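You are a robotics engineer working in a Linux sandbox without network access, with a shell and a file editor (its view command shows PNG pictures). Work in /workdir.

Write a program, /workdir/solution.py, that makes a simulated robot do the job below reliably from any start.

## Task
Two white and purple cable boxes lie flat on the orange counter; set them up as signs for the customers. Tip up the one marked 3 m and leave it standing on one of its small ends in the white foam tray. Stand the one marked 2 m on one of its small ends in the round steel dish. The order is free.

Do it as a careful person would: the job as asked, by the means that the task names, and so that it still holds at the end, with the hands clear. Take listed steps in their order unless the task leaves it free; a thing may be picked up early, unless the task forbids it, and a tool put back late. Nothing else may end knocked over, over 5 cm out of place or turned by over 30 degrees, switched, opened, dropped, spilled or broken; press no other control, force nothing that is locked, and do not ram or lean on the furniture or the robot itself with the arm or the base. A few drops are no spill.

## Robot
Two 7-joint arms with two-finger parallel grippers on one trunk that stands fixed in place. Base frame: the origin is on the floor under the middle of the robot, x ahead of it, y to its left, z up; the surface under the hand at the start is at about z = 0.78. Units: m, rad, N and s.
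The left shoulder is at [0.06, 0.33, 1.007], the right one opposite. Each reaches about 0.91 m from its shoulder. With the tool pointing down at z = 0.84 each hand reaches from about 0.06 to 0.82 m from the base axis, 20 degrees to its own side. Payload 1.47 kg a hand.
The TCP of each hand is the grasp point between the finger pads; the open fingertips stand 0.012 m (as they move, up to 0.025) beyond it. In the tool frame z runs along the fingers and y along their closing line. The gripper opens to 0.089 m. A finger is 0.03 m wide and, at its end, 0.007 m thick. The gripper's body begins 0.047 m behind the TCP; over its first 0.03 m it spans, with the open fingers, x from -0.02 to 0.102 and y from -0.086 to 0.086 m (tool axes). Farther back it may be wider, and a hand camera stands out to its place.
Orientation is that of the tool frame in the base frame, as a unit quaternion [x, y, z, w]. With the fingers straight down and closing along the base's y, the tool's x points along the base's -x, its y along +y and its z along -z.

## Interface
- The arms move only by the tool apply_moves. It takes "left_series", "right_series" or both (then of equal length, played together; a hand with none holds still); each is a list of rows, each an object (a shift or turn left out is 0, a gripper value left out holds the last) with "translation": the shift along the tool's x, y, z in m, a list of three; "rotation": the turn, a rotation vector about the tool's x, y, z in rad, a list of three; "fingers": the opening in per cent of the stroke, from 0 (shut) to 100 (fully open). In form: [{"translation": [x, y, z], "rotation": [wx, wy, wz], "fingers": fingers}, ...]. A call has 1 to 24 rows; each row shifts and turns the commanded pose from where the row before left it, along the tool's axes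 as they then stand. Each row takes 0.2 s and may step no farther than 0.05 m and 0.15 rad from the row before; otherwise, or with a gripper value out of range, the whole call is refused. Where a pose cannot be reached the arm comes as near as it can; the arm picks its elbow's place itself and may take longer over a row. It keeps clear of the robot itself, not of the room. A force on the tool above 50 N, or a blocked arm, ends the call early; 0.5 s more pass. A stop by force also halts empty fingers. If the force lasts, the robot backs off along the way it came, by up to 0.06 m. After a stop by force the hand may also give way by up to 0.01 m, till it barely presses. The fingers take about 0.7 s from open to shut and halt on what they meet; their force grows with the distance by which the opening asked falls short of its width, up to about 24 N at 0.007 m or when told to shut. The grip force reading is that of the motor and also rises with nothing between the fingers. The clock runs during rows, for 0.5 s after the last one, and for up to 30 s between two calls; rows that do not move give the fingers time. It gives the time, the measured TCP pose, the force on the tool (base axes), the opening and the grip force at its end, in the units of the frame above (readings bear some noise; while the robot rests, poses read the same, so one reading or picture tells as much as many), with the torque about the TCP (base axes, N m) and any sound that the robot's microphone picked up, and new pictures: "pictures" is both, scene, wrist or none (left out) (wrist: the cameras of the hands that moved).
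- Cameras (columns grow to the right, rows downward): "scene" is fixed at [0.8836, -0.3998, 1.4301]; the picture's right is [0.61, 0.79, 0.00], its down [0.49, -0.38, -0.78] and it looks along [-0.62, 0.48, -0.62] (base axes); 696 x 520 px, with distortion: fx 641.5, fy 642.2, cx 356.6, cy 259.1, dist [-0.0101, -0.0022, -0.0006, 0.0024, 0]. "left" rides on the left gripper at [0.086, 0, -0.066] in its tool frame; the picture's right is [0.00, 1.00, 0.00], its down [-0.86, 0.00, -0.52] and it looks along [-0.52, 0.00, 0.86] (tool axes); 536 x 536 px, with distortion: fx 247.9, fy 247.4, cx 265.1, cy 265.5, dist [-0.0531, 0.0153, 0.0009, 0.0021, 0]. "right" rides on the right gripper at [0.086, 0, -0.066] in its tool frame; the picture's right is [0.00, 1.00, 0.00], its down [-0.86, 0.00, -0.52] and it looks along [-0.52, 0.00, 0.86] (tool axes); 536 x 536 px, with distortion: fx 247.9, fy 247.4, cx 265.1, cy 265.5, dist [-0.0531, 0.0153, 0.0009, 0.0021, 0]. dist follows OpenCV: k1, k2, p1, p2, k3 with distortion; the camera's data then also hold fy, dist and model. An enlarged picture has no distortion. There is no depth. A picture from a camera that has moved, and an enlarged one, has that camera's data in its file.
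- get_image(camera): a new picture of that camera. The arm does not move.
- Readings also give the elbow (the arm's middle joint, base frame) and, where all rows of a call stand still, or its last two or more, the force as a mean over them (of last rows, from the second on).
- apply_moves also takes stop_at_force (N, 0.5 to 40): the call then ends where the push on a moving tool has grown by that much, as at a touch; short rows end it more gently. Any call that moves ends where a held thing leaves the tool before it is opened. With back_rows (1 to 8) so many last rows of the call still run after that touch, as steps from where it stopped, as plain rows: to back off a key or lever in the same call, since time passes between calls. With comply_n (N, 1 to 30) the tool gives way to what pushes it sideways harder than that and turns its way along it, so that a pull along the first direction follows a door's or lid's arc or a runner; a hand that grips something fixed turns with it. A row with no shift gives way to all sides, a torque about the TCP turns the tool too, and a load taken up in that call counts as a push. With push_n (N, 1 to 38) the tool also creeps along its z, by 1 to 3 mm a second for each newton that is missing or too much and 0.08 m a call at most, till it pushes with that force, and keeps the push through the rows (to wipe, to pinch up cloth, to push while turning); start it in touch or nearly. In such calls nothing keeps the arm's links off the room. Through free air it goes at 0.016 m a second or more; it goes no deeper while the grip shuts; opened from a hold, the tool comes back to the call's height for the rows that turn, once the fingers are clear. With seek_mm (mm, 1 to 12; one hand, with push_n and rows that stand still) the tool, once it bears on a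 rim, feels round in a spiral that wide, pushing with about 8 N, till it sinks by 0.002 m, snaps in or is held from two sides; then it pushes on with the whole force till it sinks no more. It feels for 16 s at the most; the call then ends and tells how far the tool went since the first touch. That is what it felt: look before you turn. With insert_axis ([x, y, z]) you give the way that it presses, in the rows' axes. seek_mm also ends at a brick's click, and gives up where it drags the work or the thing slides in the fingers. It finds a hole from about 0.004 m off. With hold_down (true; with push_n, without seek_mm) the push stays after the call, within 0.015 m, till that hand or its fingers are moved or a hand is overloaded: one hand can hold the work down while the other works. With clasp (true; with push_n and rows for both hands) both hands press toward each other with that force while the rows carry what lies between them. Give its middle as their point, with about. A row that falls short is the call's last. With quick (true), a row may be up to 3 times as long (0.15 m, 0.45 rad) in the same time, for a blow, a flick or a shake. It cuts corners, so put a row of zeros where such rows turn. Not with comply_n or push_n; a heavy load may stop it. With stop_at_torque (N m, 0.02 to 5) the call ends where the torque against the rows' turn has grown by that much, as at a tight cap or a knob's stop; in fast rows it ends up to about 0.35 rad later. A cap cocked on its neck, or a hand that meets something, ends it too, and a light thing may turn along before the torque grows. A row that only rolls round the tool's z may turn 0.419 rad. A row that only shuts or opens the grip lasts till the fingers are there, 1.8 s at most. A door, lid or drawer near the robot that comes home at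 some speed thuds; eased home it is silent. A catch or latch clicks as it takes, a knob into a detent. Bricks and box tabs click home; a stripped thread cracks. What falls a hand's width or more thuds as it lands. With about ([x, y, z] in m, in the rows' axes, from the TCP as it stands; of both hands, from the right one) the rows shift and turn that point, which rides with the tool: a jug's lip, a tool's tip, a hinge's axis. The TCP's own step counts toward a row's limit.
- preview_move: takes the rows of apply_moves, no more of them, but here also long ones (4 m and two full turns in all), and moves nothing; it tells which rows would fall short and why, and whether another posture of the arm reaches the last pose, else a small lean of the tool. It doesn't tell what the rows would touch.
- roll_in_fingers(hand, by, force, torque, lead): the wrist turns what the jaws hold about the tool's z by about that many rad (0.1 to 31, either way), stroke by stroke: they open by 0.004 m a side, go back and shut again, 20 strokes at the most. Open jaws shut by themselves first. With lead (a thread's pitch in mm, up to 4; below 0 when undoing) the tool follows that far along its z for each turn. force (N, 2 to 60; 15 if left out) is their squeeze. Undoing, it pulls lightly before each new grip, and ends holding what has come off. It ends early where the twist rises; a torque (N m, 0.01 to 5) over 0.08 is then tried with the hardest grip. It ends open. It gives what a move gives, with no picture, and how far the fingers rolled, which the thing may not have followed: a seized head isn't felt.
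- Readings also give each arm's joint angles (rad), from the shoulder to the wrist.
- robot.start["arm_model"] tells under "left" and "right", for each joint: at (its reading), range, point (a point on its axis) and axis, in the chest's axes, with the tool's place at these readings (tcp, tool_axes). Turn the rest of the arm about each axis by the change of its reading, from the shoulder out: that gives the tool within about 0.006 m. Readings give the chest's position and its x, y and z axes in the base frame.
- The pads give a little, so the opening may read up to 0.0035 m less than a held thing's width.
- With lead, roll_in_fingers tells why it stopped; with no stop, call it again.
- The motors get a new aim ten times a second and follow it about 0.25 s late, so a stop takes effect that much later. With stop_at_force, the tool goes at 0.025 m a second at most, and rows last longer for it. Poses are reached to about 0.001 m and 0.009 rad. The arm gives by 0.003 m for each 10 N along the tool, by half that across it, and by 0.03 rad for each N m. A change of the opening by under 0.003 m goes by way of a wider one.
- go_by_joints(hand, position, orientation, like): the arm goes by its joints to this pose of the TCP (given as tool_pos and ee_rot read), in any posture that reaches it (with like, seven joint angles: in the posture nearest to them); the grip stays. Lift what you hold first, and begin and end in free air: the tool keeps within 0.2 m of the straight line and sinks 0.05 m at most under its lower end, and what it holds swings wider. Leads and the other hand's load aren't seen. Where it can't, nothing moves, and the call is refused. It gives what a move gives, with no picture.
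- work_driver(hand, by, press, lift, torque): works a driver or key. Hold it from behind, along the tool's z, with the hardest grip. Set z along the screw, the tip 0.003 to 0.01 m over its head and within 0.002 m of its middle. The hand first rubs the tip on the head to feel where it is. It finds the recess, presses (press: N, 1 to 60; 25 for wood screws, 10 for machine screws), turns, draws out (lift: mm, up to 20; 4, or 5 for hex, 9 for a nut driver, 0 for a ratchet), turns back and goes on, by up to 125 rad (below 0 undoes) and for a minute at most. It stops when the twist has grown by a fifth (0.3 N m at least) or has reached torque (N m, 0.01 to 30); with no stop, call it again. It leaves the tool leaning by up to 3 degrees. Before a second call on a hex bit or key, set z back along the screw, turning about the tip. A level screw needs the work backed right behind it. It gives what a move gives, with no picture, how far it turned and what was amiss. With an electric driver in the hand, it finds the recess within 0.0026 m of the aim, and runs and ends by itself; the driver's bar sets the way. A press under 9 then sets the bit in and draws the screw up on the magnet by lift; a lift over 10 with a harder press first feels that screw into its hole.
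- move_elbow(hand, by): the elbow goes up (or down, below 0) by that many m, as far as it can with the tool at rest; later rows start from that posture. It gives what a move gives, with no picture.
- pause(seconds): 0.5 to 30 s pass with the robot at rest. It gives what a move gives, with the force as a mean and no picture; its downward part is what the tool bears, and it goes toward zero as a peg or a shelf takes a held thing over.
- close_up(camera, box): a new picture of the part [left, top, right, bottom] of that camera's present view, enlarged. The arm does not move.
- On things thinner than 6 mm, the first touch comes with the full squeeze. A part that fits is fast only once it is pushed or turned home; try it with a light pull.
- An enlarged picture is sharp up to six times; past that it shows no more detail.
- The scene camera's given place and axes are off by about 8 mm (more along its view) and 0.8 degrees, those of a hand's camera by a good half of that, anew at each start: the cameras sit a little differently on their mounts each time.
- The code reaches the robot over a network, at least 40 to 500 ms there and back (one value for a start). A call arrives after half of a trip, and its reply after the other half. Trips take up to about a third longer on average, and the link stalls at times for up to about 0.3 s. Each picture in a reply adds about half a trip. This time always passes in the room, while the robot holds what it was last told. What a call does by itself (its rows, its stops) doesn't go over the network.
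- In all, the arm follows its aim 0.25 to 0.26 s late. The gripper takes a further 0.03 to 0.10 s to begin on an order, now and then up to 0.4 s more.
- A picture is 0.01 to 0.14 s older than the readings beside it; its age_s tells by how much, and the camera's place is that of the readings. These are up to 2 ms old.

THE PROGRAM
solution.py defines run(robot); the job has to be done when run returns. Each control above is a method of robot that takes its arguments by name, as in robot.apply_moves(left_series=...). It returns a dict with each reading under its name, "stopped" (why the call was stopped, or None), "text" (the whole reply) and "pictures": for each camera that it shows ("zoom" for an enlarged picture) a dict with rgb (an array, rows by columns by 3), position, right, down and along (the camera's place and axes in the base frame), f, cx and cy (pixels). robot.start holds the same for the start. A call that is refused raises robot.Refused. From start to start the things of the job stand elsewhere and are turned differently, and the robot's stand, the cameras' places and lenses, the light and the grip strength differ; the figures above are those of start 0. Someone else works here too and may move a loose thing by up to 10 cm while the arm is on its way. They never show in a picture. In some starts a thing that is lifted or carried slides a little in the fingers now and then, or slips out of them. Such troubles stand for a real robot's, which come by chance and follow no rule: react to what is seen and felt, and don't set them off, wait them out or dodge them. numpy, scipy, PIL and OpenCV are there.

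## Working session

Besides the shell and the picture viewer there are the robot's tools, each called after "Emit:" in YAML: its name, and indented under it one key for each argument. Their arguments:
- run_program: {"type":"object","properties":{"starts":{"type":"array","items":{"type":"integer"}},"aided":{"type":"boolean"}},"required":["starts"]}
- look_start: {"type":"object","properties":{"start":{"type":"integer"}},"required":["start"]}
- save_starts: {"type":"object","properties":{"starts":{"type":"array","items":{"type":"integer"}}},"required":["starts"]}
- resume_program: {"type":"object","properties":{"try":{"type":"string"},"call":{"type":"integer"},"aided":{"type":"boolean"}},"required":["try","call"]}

Start 0 reads:
t: 0.0
left_tool_pos: [0.4157, 0.2034, 1.0877]
left_ee_rot: [0.0, 1.0, 0.0, 0.0]
left_contact_force: [-0.1, 0.4, 0.0]
left_ft_torque: [0.02, 0.0, 0.04]
left_finger_gap: 0.0888
left_grip_force: 0.2
left_joint angles: [0.656, -0.353, -0.255, 2.035, -0.087, 1.449, -2.714]
left_elbow: [0.0243, 0.3703, 1.3019]
right_tool_pos: [0.3613, -0.1507, 1.0848]
right_ee_rot: [0.0, 1.0, 0.0, 0.0]
right_contact_force: [0.6, 0.5, 0.3]
right_ft_torque: [0.01, -0.04, 0.02]
right_finger_gap: 0.0888
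right_grip_force: 0.0
right_joint angles: [1.028, -0.471, -0.375, 2.117, -0.168, 1.47, -2.435]
right_elbow: [0.0287, -0.4158, 1.2925]
chest position: [0.0001, 0.0001, 1.0069]
chest axes: [[1.0, 0.0004, 0.0], [-0.0004, 1.0, 0.0], [0.0, 0.0, 1.0]]
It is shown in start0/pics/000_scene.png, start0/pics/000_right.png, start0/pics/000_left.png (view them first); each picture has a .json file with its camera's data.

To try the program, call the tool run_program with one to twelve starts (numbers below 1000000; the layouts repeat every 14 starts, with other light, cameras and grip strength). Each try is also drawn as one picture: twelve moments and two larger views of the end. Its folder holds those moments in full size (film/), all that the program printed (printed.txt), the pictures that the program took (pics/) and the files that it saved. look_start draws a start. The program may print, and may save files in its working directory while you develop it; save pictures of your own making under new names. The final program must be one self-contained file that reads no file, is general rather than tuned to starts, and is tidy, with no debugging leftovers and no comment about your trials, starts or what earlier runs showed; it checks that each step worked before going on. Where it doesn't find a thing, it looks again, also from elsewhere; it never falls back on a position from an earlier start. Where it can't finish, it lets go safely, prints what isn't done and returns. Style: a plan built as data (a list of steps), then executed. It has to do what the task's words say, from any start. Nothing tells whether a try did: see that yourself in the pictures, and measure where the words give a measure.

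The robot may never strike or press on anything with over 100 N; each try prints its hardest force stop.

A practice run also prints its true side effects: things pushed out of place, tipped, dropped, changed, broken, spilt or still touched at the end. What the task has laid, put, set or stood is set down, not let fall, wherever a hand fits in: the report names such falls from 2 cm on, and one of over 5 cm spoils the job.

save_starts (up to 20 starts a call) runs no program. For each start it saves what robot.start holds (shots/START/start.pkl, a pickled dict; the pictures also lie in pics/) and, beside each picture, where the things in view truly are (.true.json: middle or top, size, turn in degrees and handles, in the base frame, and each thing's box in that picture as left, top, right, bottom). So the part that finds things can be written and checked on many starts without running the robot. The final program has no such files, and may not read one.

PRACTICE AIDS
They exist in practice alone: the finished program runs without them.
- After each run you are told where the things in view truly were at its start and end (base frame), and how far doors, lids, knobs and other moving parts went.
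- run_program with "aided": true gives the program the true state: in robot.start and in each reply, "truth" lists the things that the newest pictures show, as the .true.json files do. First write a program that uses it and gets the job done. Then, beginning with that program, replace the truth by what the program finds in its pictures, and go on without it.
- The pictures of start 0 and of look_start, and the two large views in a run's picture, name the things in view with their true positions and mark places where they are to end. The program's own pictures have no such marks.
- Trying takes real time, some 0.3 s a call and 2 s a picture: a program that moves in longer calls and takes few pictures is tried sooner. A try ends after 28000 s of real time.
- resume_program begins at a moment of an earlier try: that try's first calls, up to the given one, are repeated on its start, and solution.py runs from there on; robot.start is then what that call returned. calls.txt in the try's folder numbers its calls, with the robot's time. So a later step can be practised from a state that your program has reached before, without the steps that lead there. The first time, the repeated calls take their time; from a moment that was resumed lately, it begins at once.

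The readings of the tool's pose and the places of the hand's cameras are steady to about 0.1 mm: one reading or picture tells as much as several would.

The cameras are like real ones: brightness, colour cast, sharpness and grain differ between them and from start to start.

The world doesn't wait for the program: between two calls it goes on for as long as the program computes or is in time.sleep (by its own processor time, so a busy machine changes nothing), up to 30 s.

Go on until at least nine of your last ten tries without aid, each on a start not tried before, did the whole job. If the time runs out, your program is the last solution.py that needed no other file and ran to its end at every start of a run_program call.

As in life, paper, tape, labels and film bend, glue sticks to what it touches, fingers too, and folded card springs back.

```bash
cd /workdir; ls -laR . | head -50; cat start0/pics/*.json; nproc; free -g; python3 -c "import cv2, scipy, numpy; print(cv2.__version__, scipy.__version__, numpy.__version__)"; pip list 2>/dev/null
```

```text
.:
total 16
drwxr-xr-x  4 agent agent 4096 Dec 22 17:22 .
drwxr-xr-x 22 root  root  4096 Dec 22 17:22 ..
drwxr-xr-x  2 agent agent 4096 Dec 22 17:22 pics
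drwxr-xr-x  3 agent agent 4096 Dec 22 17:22 start0

./pics:
total 8
drwxr-xr-x 2 agent agent 4096 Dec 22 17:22 .
drwxr-xr-x 4 agent agent 4096 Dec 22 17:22 ..

./start0:
total 12
drwxr-xr-x 3 agent agent 4096 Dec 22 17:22 .
drwxr-xr-x 4 agent agent 4096 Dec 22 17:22 ..
drwxr-xr-x 2 agent agent 4096 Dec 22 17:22 pics

./start0/pics:
total 1208
drwxr-xr-x 2 agent agent   4096 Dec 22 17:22 .
drwxr-xr-x 3 agent agent   4096 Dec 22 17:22 ..
-rw-r--r-- 1 agent agent    272 Jan  1  1970 000_left.json
-rw-r--r-- 1 agent agent 375550 Jan  1  1970 000_left.png
-rw-r--r-- 1 agent agent    274 Jan  1  1970 000_right.json
-rw-r--r-- 1 agent agent 372474 Jan  1  1970 000_right.png
-rw-r--r-- 1 agent agent    278 Jan  1  1970 000_scene.json
-rw-r--r-- 1 agent agent 466663 Jan  1  1970 000_scene.png
{"position": [0.3295, 0.2047, 1.1546], "right": [-0.0007, 1.0, 0.0003], "down": [0.8556, 0.0005, 0.5177], "along": [0.5177, 0.0006, -0.8556], "f": 247.9, "cx": 265.1, "cy": 265.5, "fy": 247.4, "dist": [-0.0531, 0.0153, 0.0009, 0.0021, 0], "model": "radial", "age_s": 0.09}{"position": [0.2756, -0.1507, 1.1502], "right": [-0.0012, 1.0, 0.0004], "down": [0.8555, 0.0007, 0.5177], "along": [0.5177, 0.0009, -0.8555], "f": 247.9, "cx": 265.1, "cy": 265.5, "fy": 247.4, "dist": [-0.0531, 0.0153, 0.0009, 0.0021, 0], "model": "radial", "age_s": 0.107}{"position": [0.8836, -0.3998, 1.4301], "right": [0.6135, 0.7897, 0.0], "down": [0.4931, -0.3831, -0.7811], "along": [-0.6168, 0.4792, -0.6245], "f": 641.5, "cx": 356.6, "cy": 259.1, "fy": 642.2, "dist": [-0.0101, -0.0022, -0.0006, 0.0024, 0], "model": "radial", "age_s": 0.107}2
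               total        used        free      shared  buff/cache   available
Mem:               3           0           3           0           0           3
Swap:              0           0           0
4.12.0 1.16.1 2.3.5
```

View /workdir/start0/pics/000_scene.png

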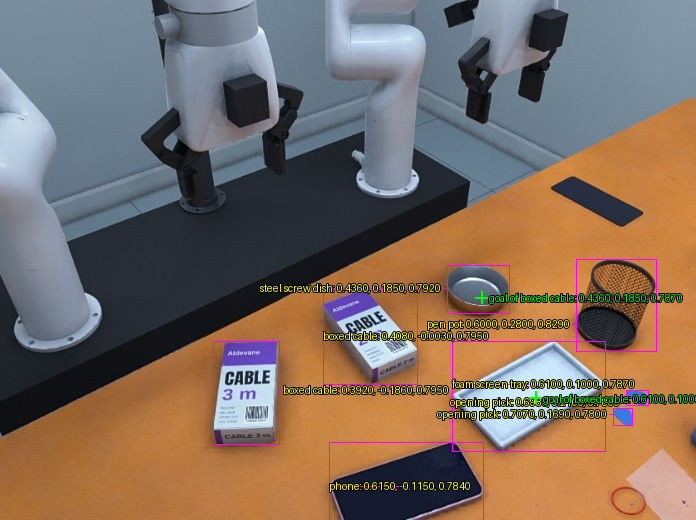

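View /workdir/start0/pics/000_right.png

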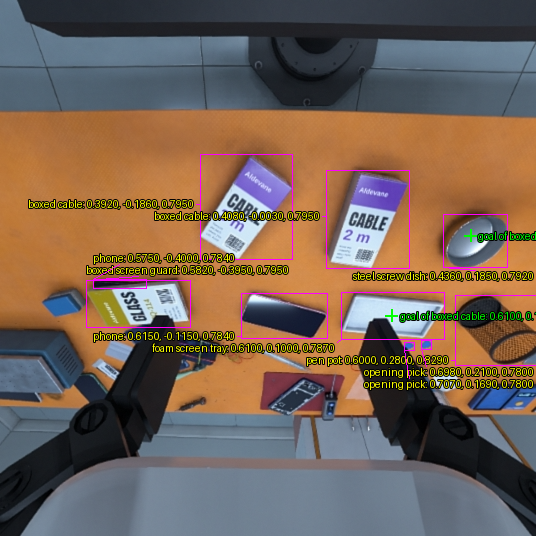

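View /workdir/start0/pics/000_left.png

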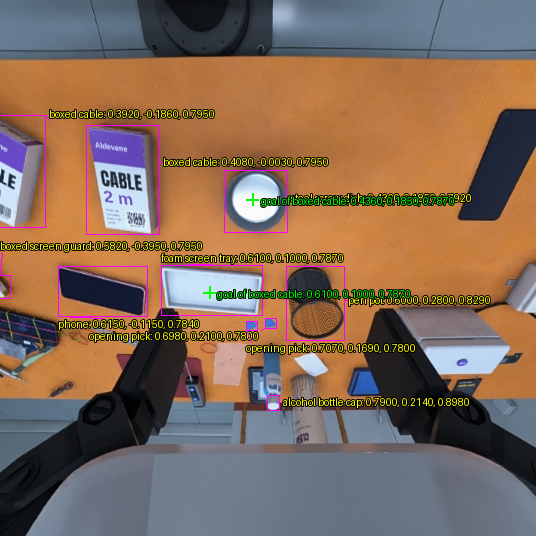

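Emit:
save_starts:
  starts: [0,1,2,3,4,5,6,7,8,9,10,11,12,13,14,15,16,17,18,19]

```text
shots/0: start.pkl, pics/000_scene.true.json, pics/000_right.true.json, pics/000_left.true.json
shots/1: start.pkl, pics/000_scene.true.json, pics/000_right.true.json, pics/000_left.true.json
shots/2: start.pkl, pics/000_scene.true.json, pics/000_right.true.json, pics/000_left.true.json
shots/3: start.pkl, pics/000_scene.true.json, pics/000_right.true.json, pics/000_left.true.json
shots/4: start.pkl, pics/000_scene.true.json, pics/000_right.true.json, pics/000_left.true.json
shots/5: start.pkl, pics/000_scene.true.json, pics/000_right.true.json, pics/000_left.true.json
shots/6: start.pkl, pics/000_scene.true.json, pics/000_right.true.json, pics/000_left.true.json
shots/7: start.pkl, pics/000_scene.true.json, pics/000_right.true.json, pics/000_left.true.json
shots/8: start.pkl, pics/000_scene.true.json, pics/000_right.true.json, pics/000_left.true.json
shots/9: start.pkl, pics/000_scene.true.json, pics/000_right.true.json, pics/000_left.true.json
shots/10: start.pkl, pics/000_scene.true.json, pics/000_right.true.json, pics/000_left.true.json
shots/11: start.pkl, pics/000_scene.true.json, pics/000_right.true.json, pics/000_left.true.json
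shots/12: start.pkl, pics/000_scene.true.json, pics/000_right.true.json, pics/000_left.true.json
shots/13: start.pkl, pics/000_scene.true.json, pics/000_right.true.json, pics/000_left.true.json
shots/14: start.pkl, pics/000_scene.true.json, pics/000_right.true.json, pics/000_left.true.json
shots/15: start.pkl, pics/000_scene.true.json, pics/000_right.true.json, pics/000_left.true.json
shots/16: start.pkl, pics/000_scene.true.json, pics/000_right.true.json, pics/000_left.true.json
shots/17: start.pkl, pics/000_scene.true.json, pics/000_right.true.json, pics/000_left.true.json
shots/18: start.pkl, pics/000_scene.true.json, pics/000_right.true.json, pics/000_left.true.json
shots/19: start.pkl, pics/000_scene.true.json, pics/000_right.true.json, pics/000_left.true.json
```

```bash
cd /workdir; ls shots/0/pics; cat shots/0/pics/000_scene.true.json; echo; cat shots/0/pics/000_right.true.json; echo; python3 -c "
import pickle, pprint
d=pickle.load(open('shots/0/start.pkl','rb'))
for k,v in d.items():
    if k=='pictures':
        for c,p in v.items():
            print(c,{a:(b.shape if hasattr(b,'shape') and b.ndim>1 else b) for a,b in p.items()})
    else: print(k, repr(v))
"
```

```text
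000_left.json
000_left.png
000_left.true.json
000_right.json
000_right.png
000_right.true.json
000_scene.json
000_scene.png
000_scene.true.json
{"time_s": 0.0, "things": [{"name": "boxed cable", "centre": [0.392, -0.186, 0.795], "size": [0.07, 0.14, 0.03], "yaw": 55.0, "tilt": 0, "foot_top_z": [0.78, 0.81], "box": [213, 341, 279, 444]}, {"name": "foam screen tray", "centre": [0.61, 0.1, 0.787], "size": [0.18, 0.092, 0.014], "yaw": 84.0, "tilt": 0, "foot_top_z": [0.78, 0.794], "box": [452, 341, 605, 451]}, {"name": "boxed cable", "centre": [0.408, -0.003, 0.795], "size": [0.07, 0.14, 0.03], "yaw": 82.0, "tilt": 0, "foot_top_z": [0.78, 0.81], "box": [323, 288, 417, 384]}, {"name": "steel screw dish", "centre": [0.436, 0.185, 0.792], "size": [0.092, 0.09, 0.025], "yaw": 76.0, "tilt": 0, "foot_top_z": [0.78, 0.805], "box": [447, 265, 509, 313]}, {"name": "pen pot", "centre": [0.6, 0.28, 0.829], "size": [0.08, 0.08, 0.098], "yaw": 90.0, "tilt": 0, "foot_top_z": [0.78, 0.878], "box": [576, 259, 656, 351]}, {"name": "phone", "centre": [0.615, -0.115, 0.784], "size": [0.076, 0.162, 0.009], "yaw": 162.0, "tilt": 0, "foot_top_z": [0.78, 0.789], "box": [329, 442, 483, 528]}, {"name": "opening pick", "centre": [0.698, 0.21, 0.78], "size": [0.023, 0.026, 0.001], "yaw": 110.0, "tilt": 0, "foot_top_z": [0.78, 0.781], "box": [626, 390, 648, 405]}, {"name": "alcohol bottle cap", "centre": [0.79, 0.214, 0.898], "size": [0.024, 0.024, 0.016], "yaw": -110.0, "tilt": 0, "foot_top_z": [0.89, 0.906]}, {"name": "opening pick", "centre": [0.707, 0.169, 0.78], "size": [0.023, 0.026, 0.001], "yaw": -120.0, "tilt": 0, "foot_top_z": [0.78, 0.781], "box": [613, 408, 632, 425]}, {"name": "boxed screen guard", "centre": [0.582, -0.395, 0.795], "size": [0.09, 0.175, 0.012], "yaw": -173.0, "tilt": 0, "foot_top_z":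 [0.789, 0.801]}, {"name": "phone", "centre": [0.575, -0.4, 0.784], "size": [0.076, 0.162, 0.009], "yaw": 176.0, "tilt": 0, "foot_top_z": [0.78, 0.789]}]}
{"time_s": 0.0, "things": [{"name": "boxed cable", "centre": [0.392, -0.186, 0.795], "size": [0.07, 0.14, 0.03], "yaw": 55.0, "tilt": 0, "foot_top_z": [0.78, 0.81], "box": [200, 154, 292, 259]}, {"name": "foam screen tray", "centre": [0.61, 0.1, 0.787], "size": [0.18, 0.092, 0.014], "yaw": 84.0, "tilt": 0, "foot_top_z": [0.78, 0.794], "box": [341, 292, 444, 339]}, {"name": "boxed cable", "centre": [0.408, -0.003, 0.795], "size": [0.07, 0.14, 0.03], "yaw": 82.0, "tilt": 0, "foot_top_z": [0.78, 0.81], "box": [326, 170, 409, 268]}, {"name": "steel screw dish", "centre": [0.436, 0.185, 0.792], "size": [0.092, 0.09, 0.025], "yaw": 76.0, "tilt": 0, "foot_top_z": [0.78, 0.805], "box": [443, 214, 507, 267]}, {"name": "pen pot", "centre": [0.6, 0.28, 0.829], "size": [0.08, 0.08, 0.098], "yaw": 90.0, "tilt": 0, "foot_top_z": [0.78, 0.878], "box": [455, 295, 540, 365]}, {"name": "phone", "centre": [0.615, -0.115, 0.784], "size": [0.076, 0.162, 0.009], "yaw": 162.0, "tilt": 0, "foot_top_z": [0.78, 0.789], "box": [241, 293, 327, 338]}, {"name": "opening pick", "centre": [0.698, 0.21, 0.78], "size": [0.023, 0.026, 0.001], "yaw": 110.0, "tilt": 0, "foot_top_z": [0.78, 0.781], "box": [421, 340, 431, 349]}, {"name": "alcohol bottle cap", "centre": [0.79, 0.214, 0.898], "size": [0.024, 0.024, 0.016], "yaw": -110.0, "tilt": 0, "foot_top_z": [0.89, 0.906]}, {"name": "opening pick", "centre": [0.707, 0.169, 0.78], "size": [0.023, 0.026, 0.001], "yaw": -120.0, "tilt": 0, "foot_top_z": [0.78, 0.781], "box": [404, 342, 414, 350]}, {"name": "boxed screen guard", "centre": [0.582, -0.395, 0.795], "size": [0.09, 0.175, 0.012], "yaw": -173.0, "tilt":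 0, "foot_top_z": [0.789, 0.801], "box": [86, 280, 190, 327]}, {"name": "phone", "centre": [0.575, -0.4, 0.784], "size": [0.076, 0.162, 0.009], "yaw": 176.0, "tilt": 0, "foot_top_z": [0.78, 0.789], "box": [93, 279, 146, 288]}]}
stopped None
text 't: 0.0\nleft_tool_pos: [0.4157, 0.2034, 1.0877]\nleft_ee_rot: [0.0, 1.0, 0.0, 0.0]\nleft_contact_force: [-0.1, 0.4, 0.0]\nleft_ft_torque: [0.02, 0.0, 0.04]\nleft_finger_gap: 0.0888\nleft_grip_force: 0.2\nleft_joint angles: [0.656, -0.353, -0.255, 2.035, -0.087, 1.449, -2.714]\nleft_elbow: [0.0243, 0.3703, 1.3019]\nright_tool_pos: [0.3613, -0.1507, 1.0848]\nright_ee_rot: [0.0, 1.0, 0.0, 0.0]\nright_contact_force: [0.6, 0.5, 0.3]\nright_ft_torque: [0.01, -0.04, 0.02]\nright_finger_gap: 0.0888\nright_grip_force: 0.0\nright_joint angles: [1.028, -0.471, -0.375, 2.117, -0.168, 1.47, -2.435]\nright_elbow: [0.0287, -0.4158, 1.2925]\nchest position: [0.0001, 0.0001, 1.0069]\nchest axes: [[1.0, 0.0004, 0.0], [-0.0004, 1.0, 0.0], [0.0, 0.0, 1.0]]'
t 0.0
left_tool_pos [0.4157, 0.2034, 1.0877]
left_ee_rot [0.0, 1.0, 0.0, 0.0]
left_contact_force [-0.1, 0.4, 0.0]
left_ft_torque [0.02, 0.0, 0.04]
left_finger_gap 0.0888
left_grip_force 0.2
left_joint angles [0.656, -0.353, -0.255, 2.035, -0.087, 1.449, -2.714]
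left_elbow [0.0243, 0.3703, 1.3019]
right_tool_pos [0.3613, -0.1507, 1.0848]
right_ee_rot [0.0, 1.0, 0.0, 0.0]
right_contact_force [0.6, 0.5, 0.3]
right_ft_torque [0.01, -0.04, 0.02]
right_finger_gap 0.0888
right_grip_force 0.0
right_joint angles [1.028, -0.471, -0.375, 2.117, -0.168, 1.47, -2.435]
right_elbow [0.0287, -0.4158, 1.2925]
chest position [0.0001, 0.0001, 1.0069]
chest axes [[1.0, 0.0004, 0.0], [-0.0004, 1.0, 0.0], [0.0, 0.0, 1.0]]
scene {'position': array([ 0.8836, -0.3998,  1.4301]), 'right': array([0.6135, 0.7897, 0.    ]), 'down': array([ 0.4931, -0.3831, -0.7811]), 'along': array([-0.6168,  0.4792, -0.6245]), 'f': 641.5, 'cx': 356.6, 'cy': 259.1, 'fy': 642.2, 'dist': array([-0.0101, -0.0022, -0.0006,  0.0024,  0.    ]), 'model': 'radial', 'age_s': 0.107, 'rgb': (520, 696, 3)}
right {'position': array([ 0.2756, -0.1507,  1.1502]), 'right': array([-1.2e-03,  1.0e+00,  4.0e-04]), 'down': array([8.555e-01, 7.000e-04, 5.177e-01]), 'along': array([ 0.5177,  0.0009, -0.8555]), 'f': 247.9, 'cx': 265.1, 'cy': 265.5, 'fy': 247.4, 'dist': array([-0.0531,  0.0153,  0.0009,  0.0021,  0.    ]), 'model': 'radial', 'age_s': 0.107, 'rgb': (536, 536, 3)}
left {'position': array([0.3295, 0.2047, 1.1546]), 'right': array([-7.e-04,  1.e+00,  3.e-04]), 'down': array([8.556e-01, 5.000e-04, 5.177e-01]), 'along': array([ 5.177e-01,  6.000e-04, -8.556e-01]), 'f': 247.9, 'cx': 265.1, 'cy': 265.5, 'fy': 247.4, 'dist': array([-0.0531,  0.0153,  0.0009,  0.0021,  0.    ]), 'model': 'radial', 'age_s': 0.09, 'rgb': (536, 536, 3)}
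arm_model {'left': {'at': [0.65572, -0.35238, -0.25482, 2.0354, -0.08796, 1.44845, -2.71469], 'range': [[-3.05433, 3.05433], [-2.02458, 2.05949], [-3.05433, 3.05433], [-0.05236, 3.15905], [-3.05433, 3.05433], [-1.65806, 3.10669], [-3.05433, 3.05433]], 'point': [[0.06, 0.33, 0.0], [0.06, 0.33, 0.0], [-0.0202, 0.3917, 0.275], [0.0257, 0.3731, 0.2925], [0.3466, 0.2347, 0.3274], [0.3466, 0.2347, 0.3274], [0.4158, 0.2033, 0.2304]], 'axis': [[0.0, 0.0, -1.0], [0.6097, 0.7926, 0.0], [0.2736, -0.2105, -0.9385], [0.4024, 0.9113, -0.087], [-0.9036, 0.4107, 0.122], [0.4138, 0.9104, 0.0001], [0.0, -0.0001, 1.0]], 'slides': [False, False, False, False, False, False, False], 'tcp': [0.4158, 0.2033, 0.0806], 'tool_axes': [[-1.0, -0.0003, 0.0], [-0.0003, 1.0, 0.0001], [0.0, 0.0001, -1.0]]}, 'right': {'at': [1.0273, -0.47124, -0.37542, 2.11639, -0.16808, 1.46939, -2.43526], 'range': [[-3.05433, 3.05433], [-2.02458, 2.05949], [-3.05433, 3.05433], [-0.05236, 3.15905], [-3.05433, 3.05433], [-1.65806, 3.10669], [-3.05433, 3.05433]], 'point': [[0.06, -0.33, 0.0], [0.06, -0.33, 0.0], [-0.0088, -0.4439, 0.2611], [0.0302, -0.4166, 0.2832], [0.3036, -0.2002, 0.3246], [0.3036, -0.2002, 0.3246], [0.3614, -0.1508, 0.2276]], 'axis': [[0.0, 0.0, 1.0], [-0.8559, 0.5171, 0.0], [-0.2348, -0.3886, 0.891], [-0.6273, 0.7608, 0.1665], [0.7566, 0.646, -0.1013], [-0.6494, 0.7605, 0.0], [0.0, 0.0, -1.0]], 'slides': [False, False, False, False, False, False, False], 'tcp': [0.3614, -0.1508, 0.0778], 'tool_axes': [[-1.0, -0.0004, 0.0], [-0.0004, 1.0, 0.0], [0.0, 0.0, -1.0]]}}
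```

```bash
cd /workdir; mkdir -p dev; cat > dev/mont.py <<'E'
import pickle, numpy as np, cv2, sys
def mont(ims, cols, name):
    h=max(i.shape[0] for i in ims); w=max(i.shape[1] for i in ims)
    rows=(len(ims)+cols-1)//cols
    M=np.zeros((rows*h,cols*w,3),np.uint8)
    for k,i in enumerate(ims):
        M[k//cols*h:k//cols*h+i.shape[0],k%cols*w:k%cols*w+i.shape[1]]=i
    cv2.imwrite(name,M[:,:,::-1])
if __name__=='__main__':
  for cam in ['scene','left','right']:
    for part,rng in enumerate([range(0,6),range(6,12),range(12,18)]):
        ims=[]
        for s in rng:
            d=pickle.load(open(f'shots/{s}/start.pkl','rb'))
            im=d['pictures'][cam]['rgb'].copy()
            cv2.putText(im,str(s),(5,25),0,1,(255,255,0),2)
            ims.append(im)
        mont(ims,3,f'dev/m_{cam}{part}.png')
E
python3 dev/mont.py
```

```text
(no output)
```

View /workdir/dev/m_scene0.png

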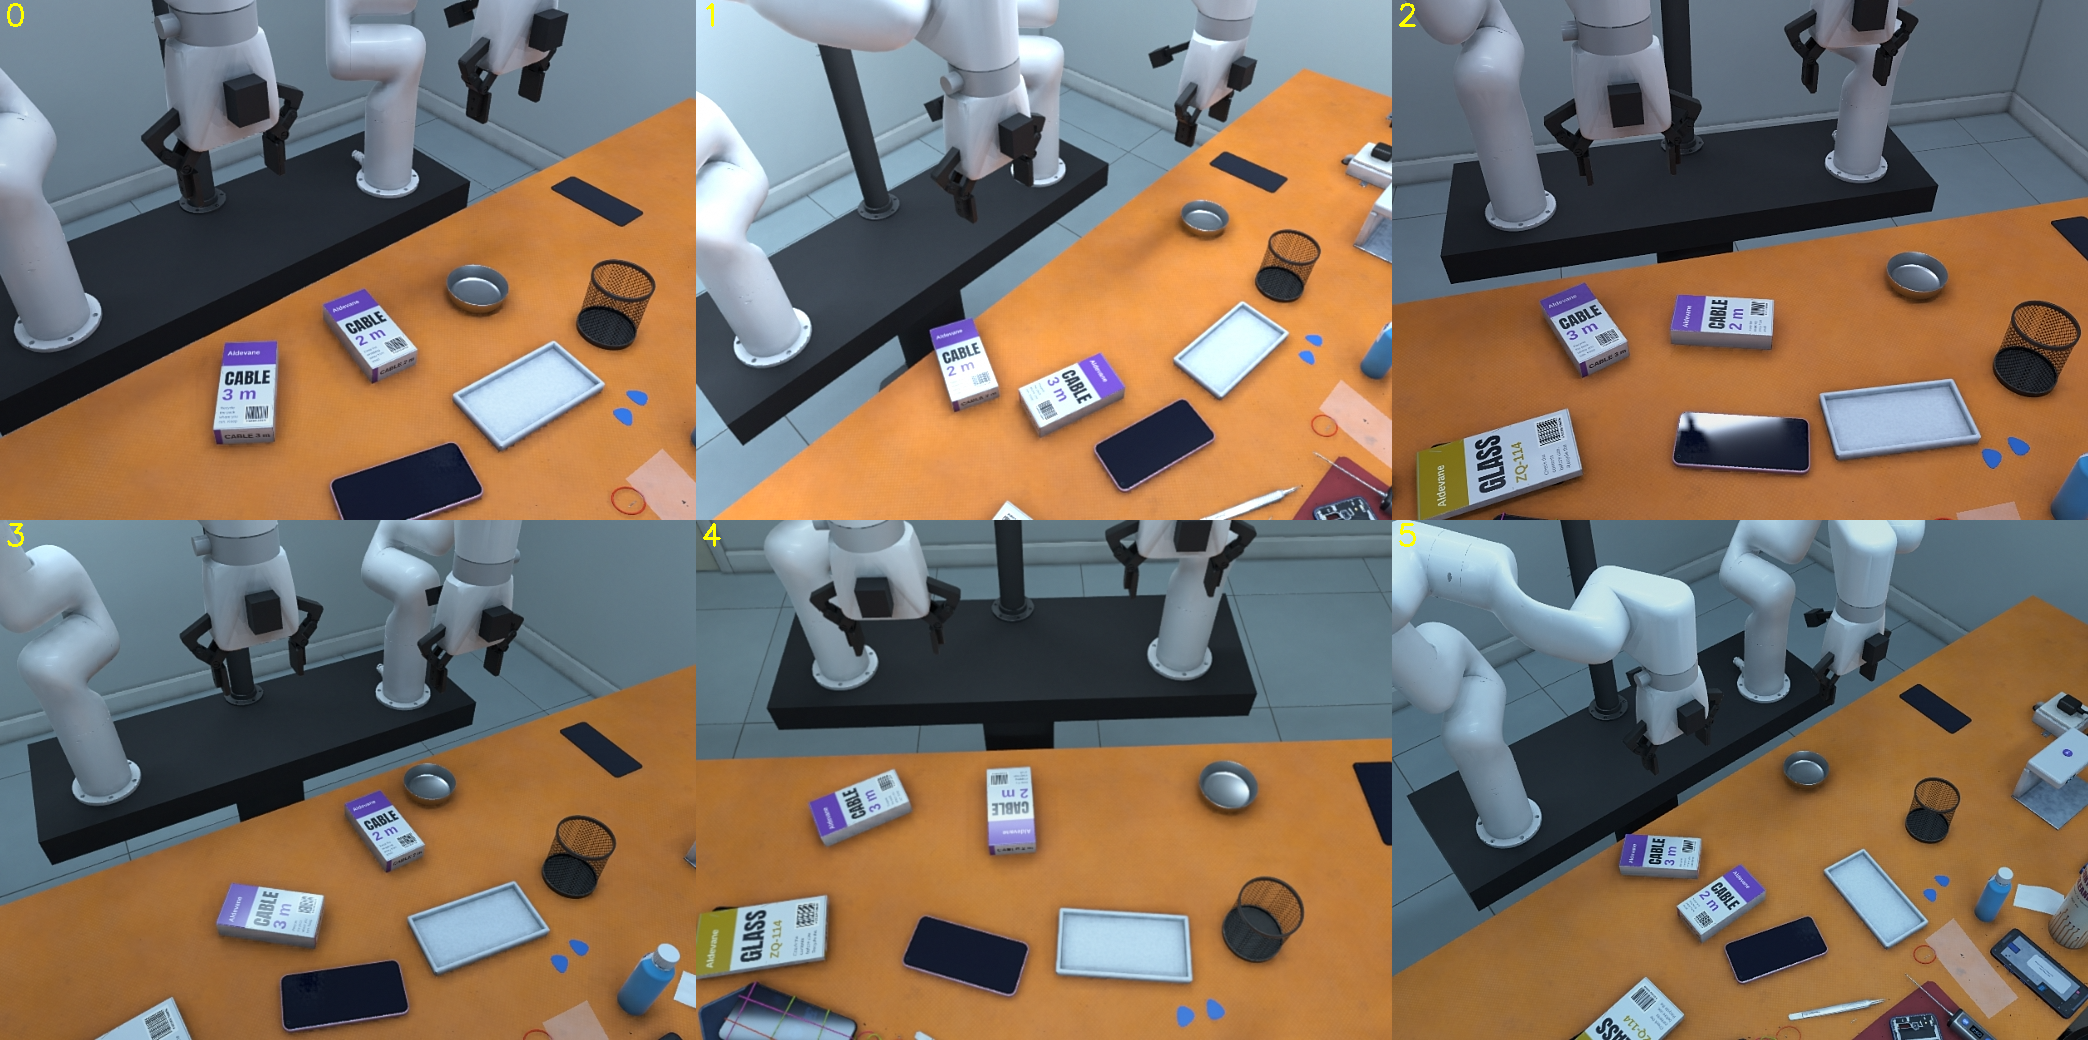

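View /workdir/dev/m_scene1.png

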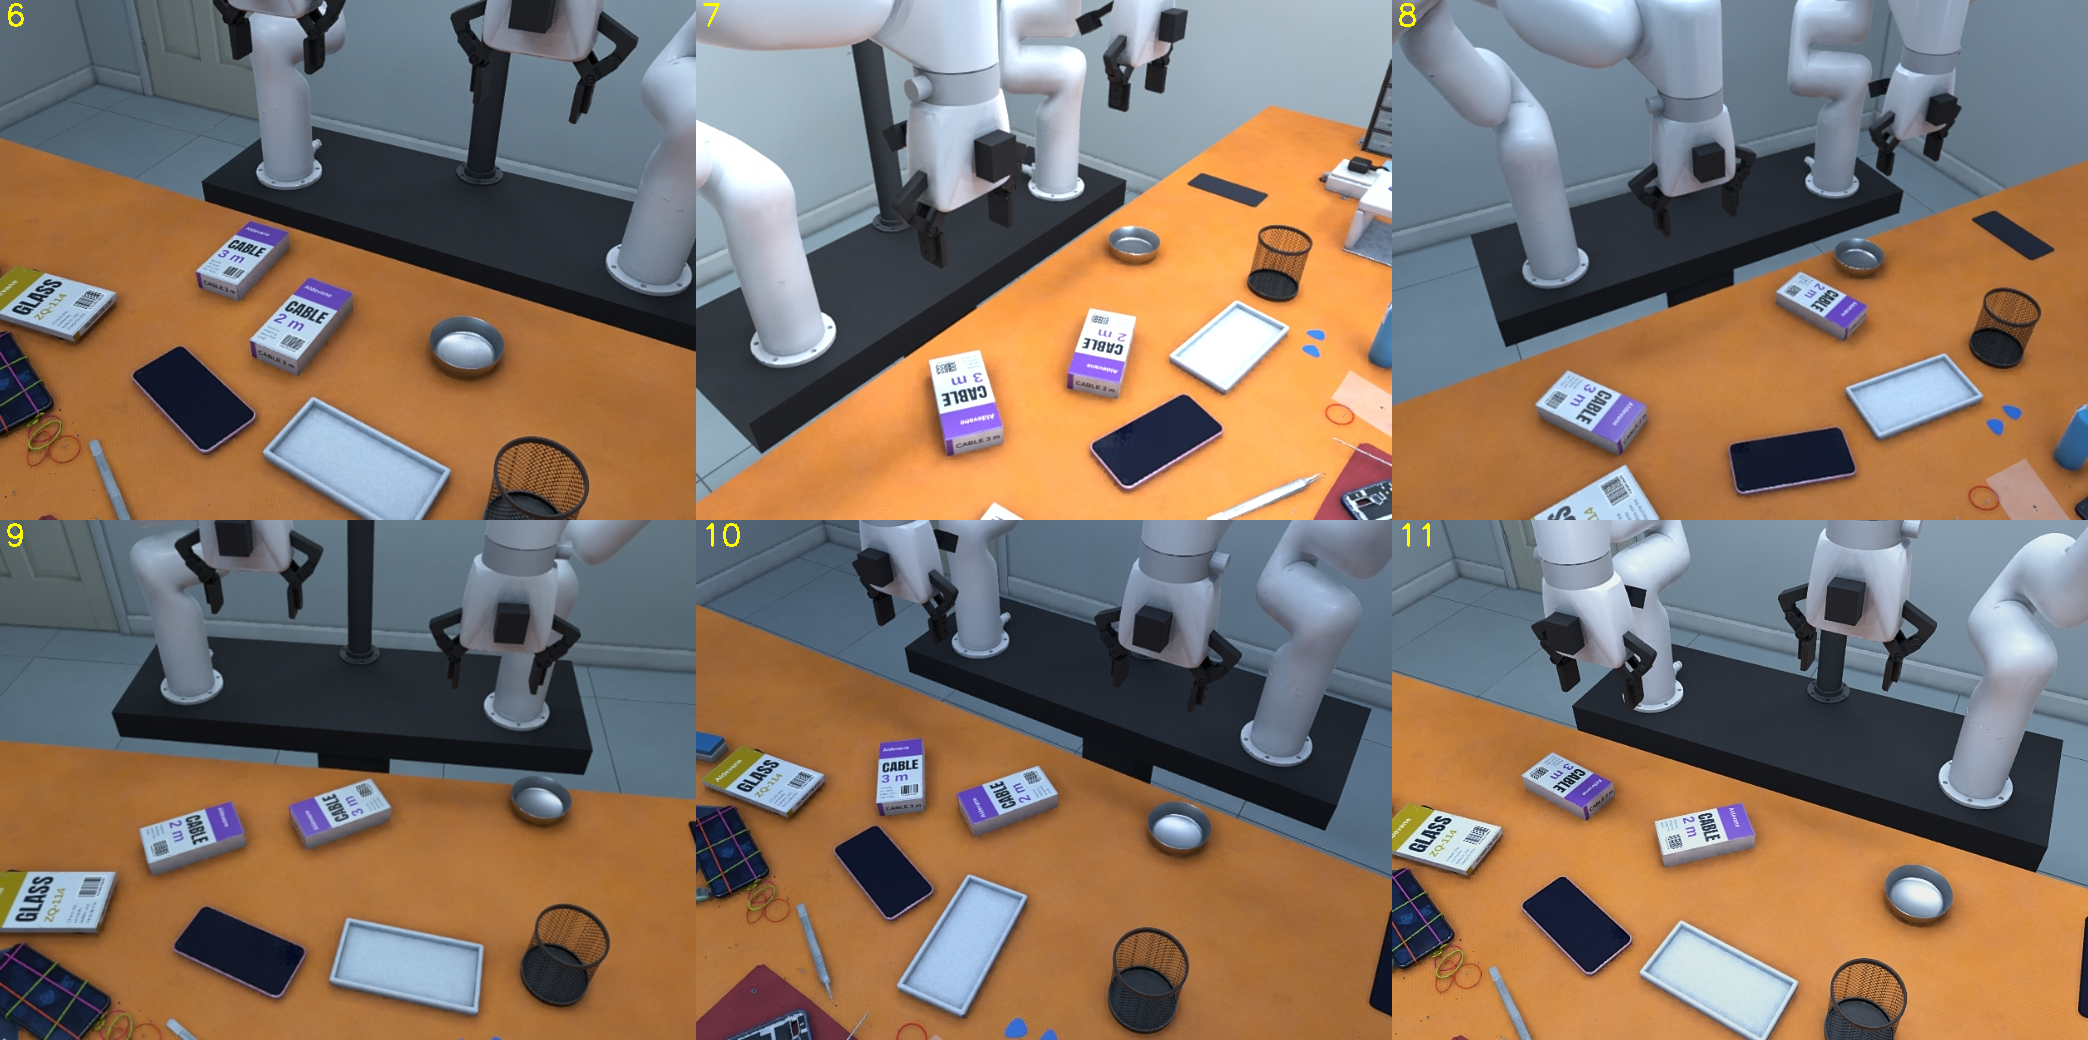

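View /workdir/dev/m_scene2.png

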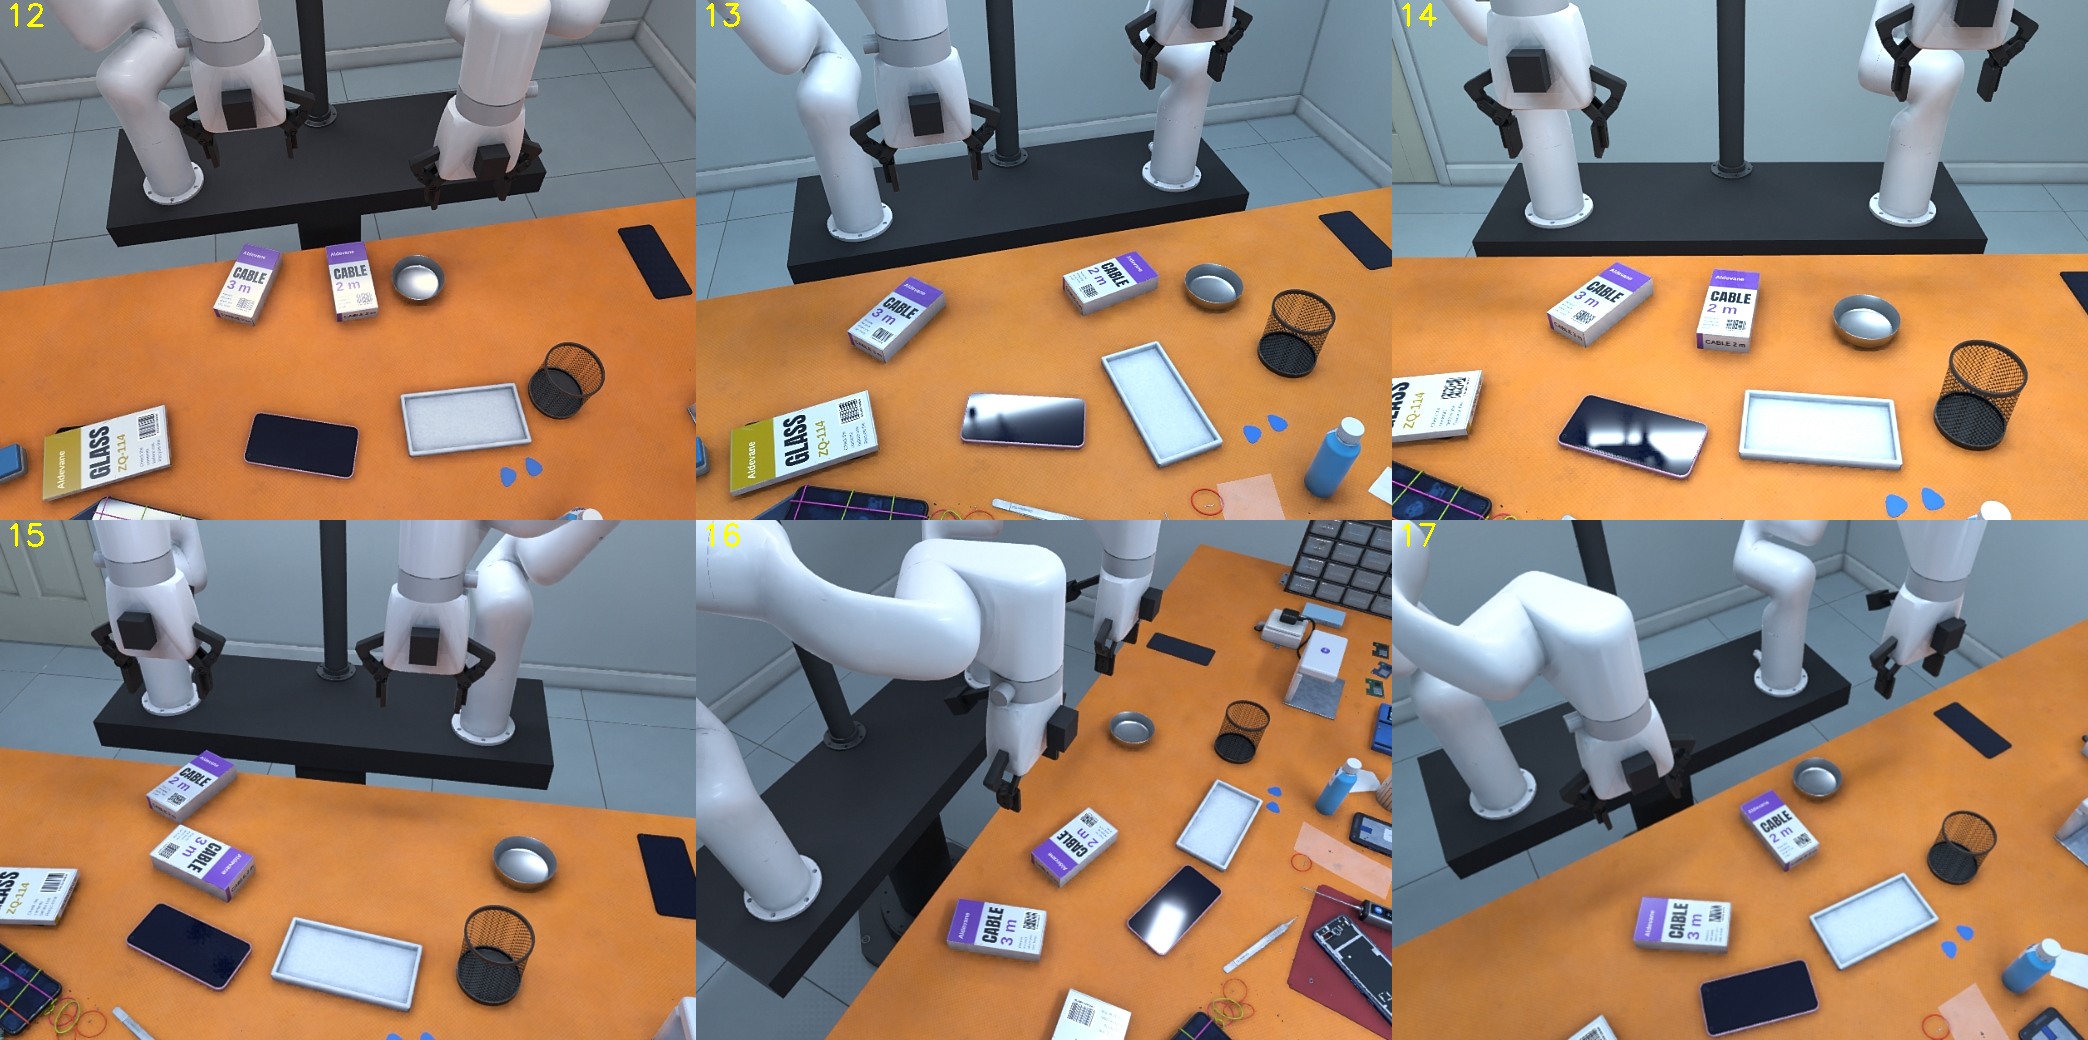

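```bash
cd /workdir; cat > dev/truth.py <<'E'
import json,pickle,numpy as np,sys
def truth(s):
    T=[]
    for c in ['scene','left','right']:
        for t in json.load(open(f'/workdir/shots/{s}/pics/000_{c}.true.json'))['things']:
            if not any(u['name']==t['name'] and u['centre']==t['centre'] for u in T): T.append(t)
    return T
if __name__=='__main__':
  for s in range(20):
    d=pickle.load(open(f'shots/{s}/start.pkl','rb'))
    print('==',s,d['left_tool_pos'],d['right_tool_pos'],d['pictures']['scene']['position'], d['chest position'])
    if s<15:
      for t in sorted(truth(s),key=lambda t:t['name']):
        if 'pick' in t['name'] or 'cap' in t['name']: continue
        print('   ',t['name'],t['centre'],t['size'] if s<2 or t['name'] in('boxed cable','foam screen tray','steel screw dish') else '',t['yaw'])
E
python3 dev/truth.py
```

```text
== 0 [0.4157, 0.2034, 1.0877] [0.3613, -0.1507, 1.0848] [ 0.8836 -0.3998  1.4301] [0.0001, 0.0001, 1.0069]
    boxed cable [0.392, -0.186, 0.795] [0.07, 0.14, 0.03] 55.0
    boxed cable [0.408, -0.003, 0.795] [0.07, 0.14, 0.03] 82.0
    boxed screen guard [0.582, -0.395, 0.795] [0.09, 0.175, 0.012] -173.0
    foam screen tray [0.61, 0.1, 0.787] [0.18, 0.092, 0.014] 84.0
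    pen pot [0.6, 0.28, 0.829] [0.08, 0.08, 0.098] 90.0
    phone [0.615, -0.115, 0.784] [0.076, 0.162, 0.009] 162.0
    phone [0.575, -0.4, 0.784] [0.076, 0.162, 0.009] 176.0
    steel screw dish [0.436, 0.185, 0.792] [0.092, 0.09, 0.025] 76.0
== 1 [0.4586, 0.2977, 1.0416] [0.3844, -0.0744, 1.0817] [ 0.8098 -0.4373  1.5205] [0.0, 0.0001, 1.0072]Traceback (most recent call last):
  File "/workdir/dev/truth.py", line 15, in <module>
    print('   ',t['name'],t['centre'],t['size'] if s<2 or t['name'] in('boxed cable','foam screen tray','steel screw dish') else '',t['yaw'])
                                      ~^^^^^^^^
KeyError: 'size'
```

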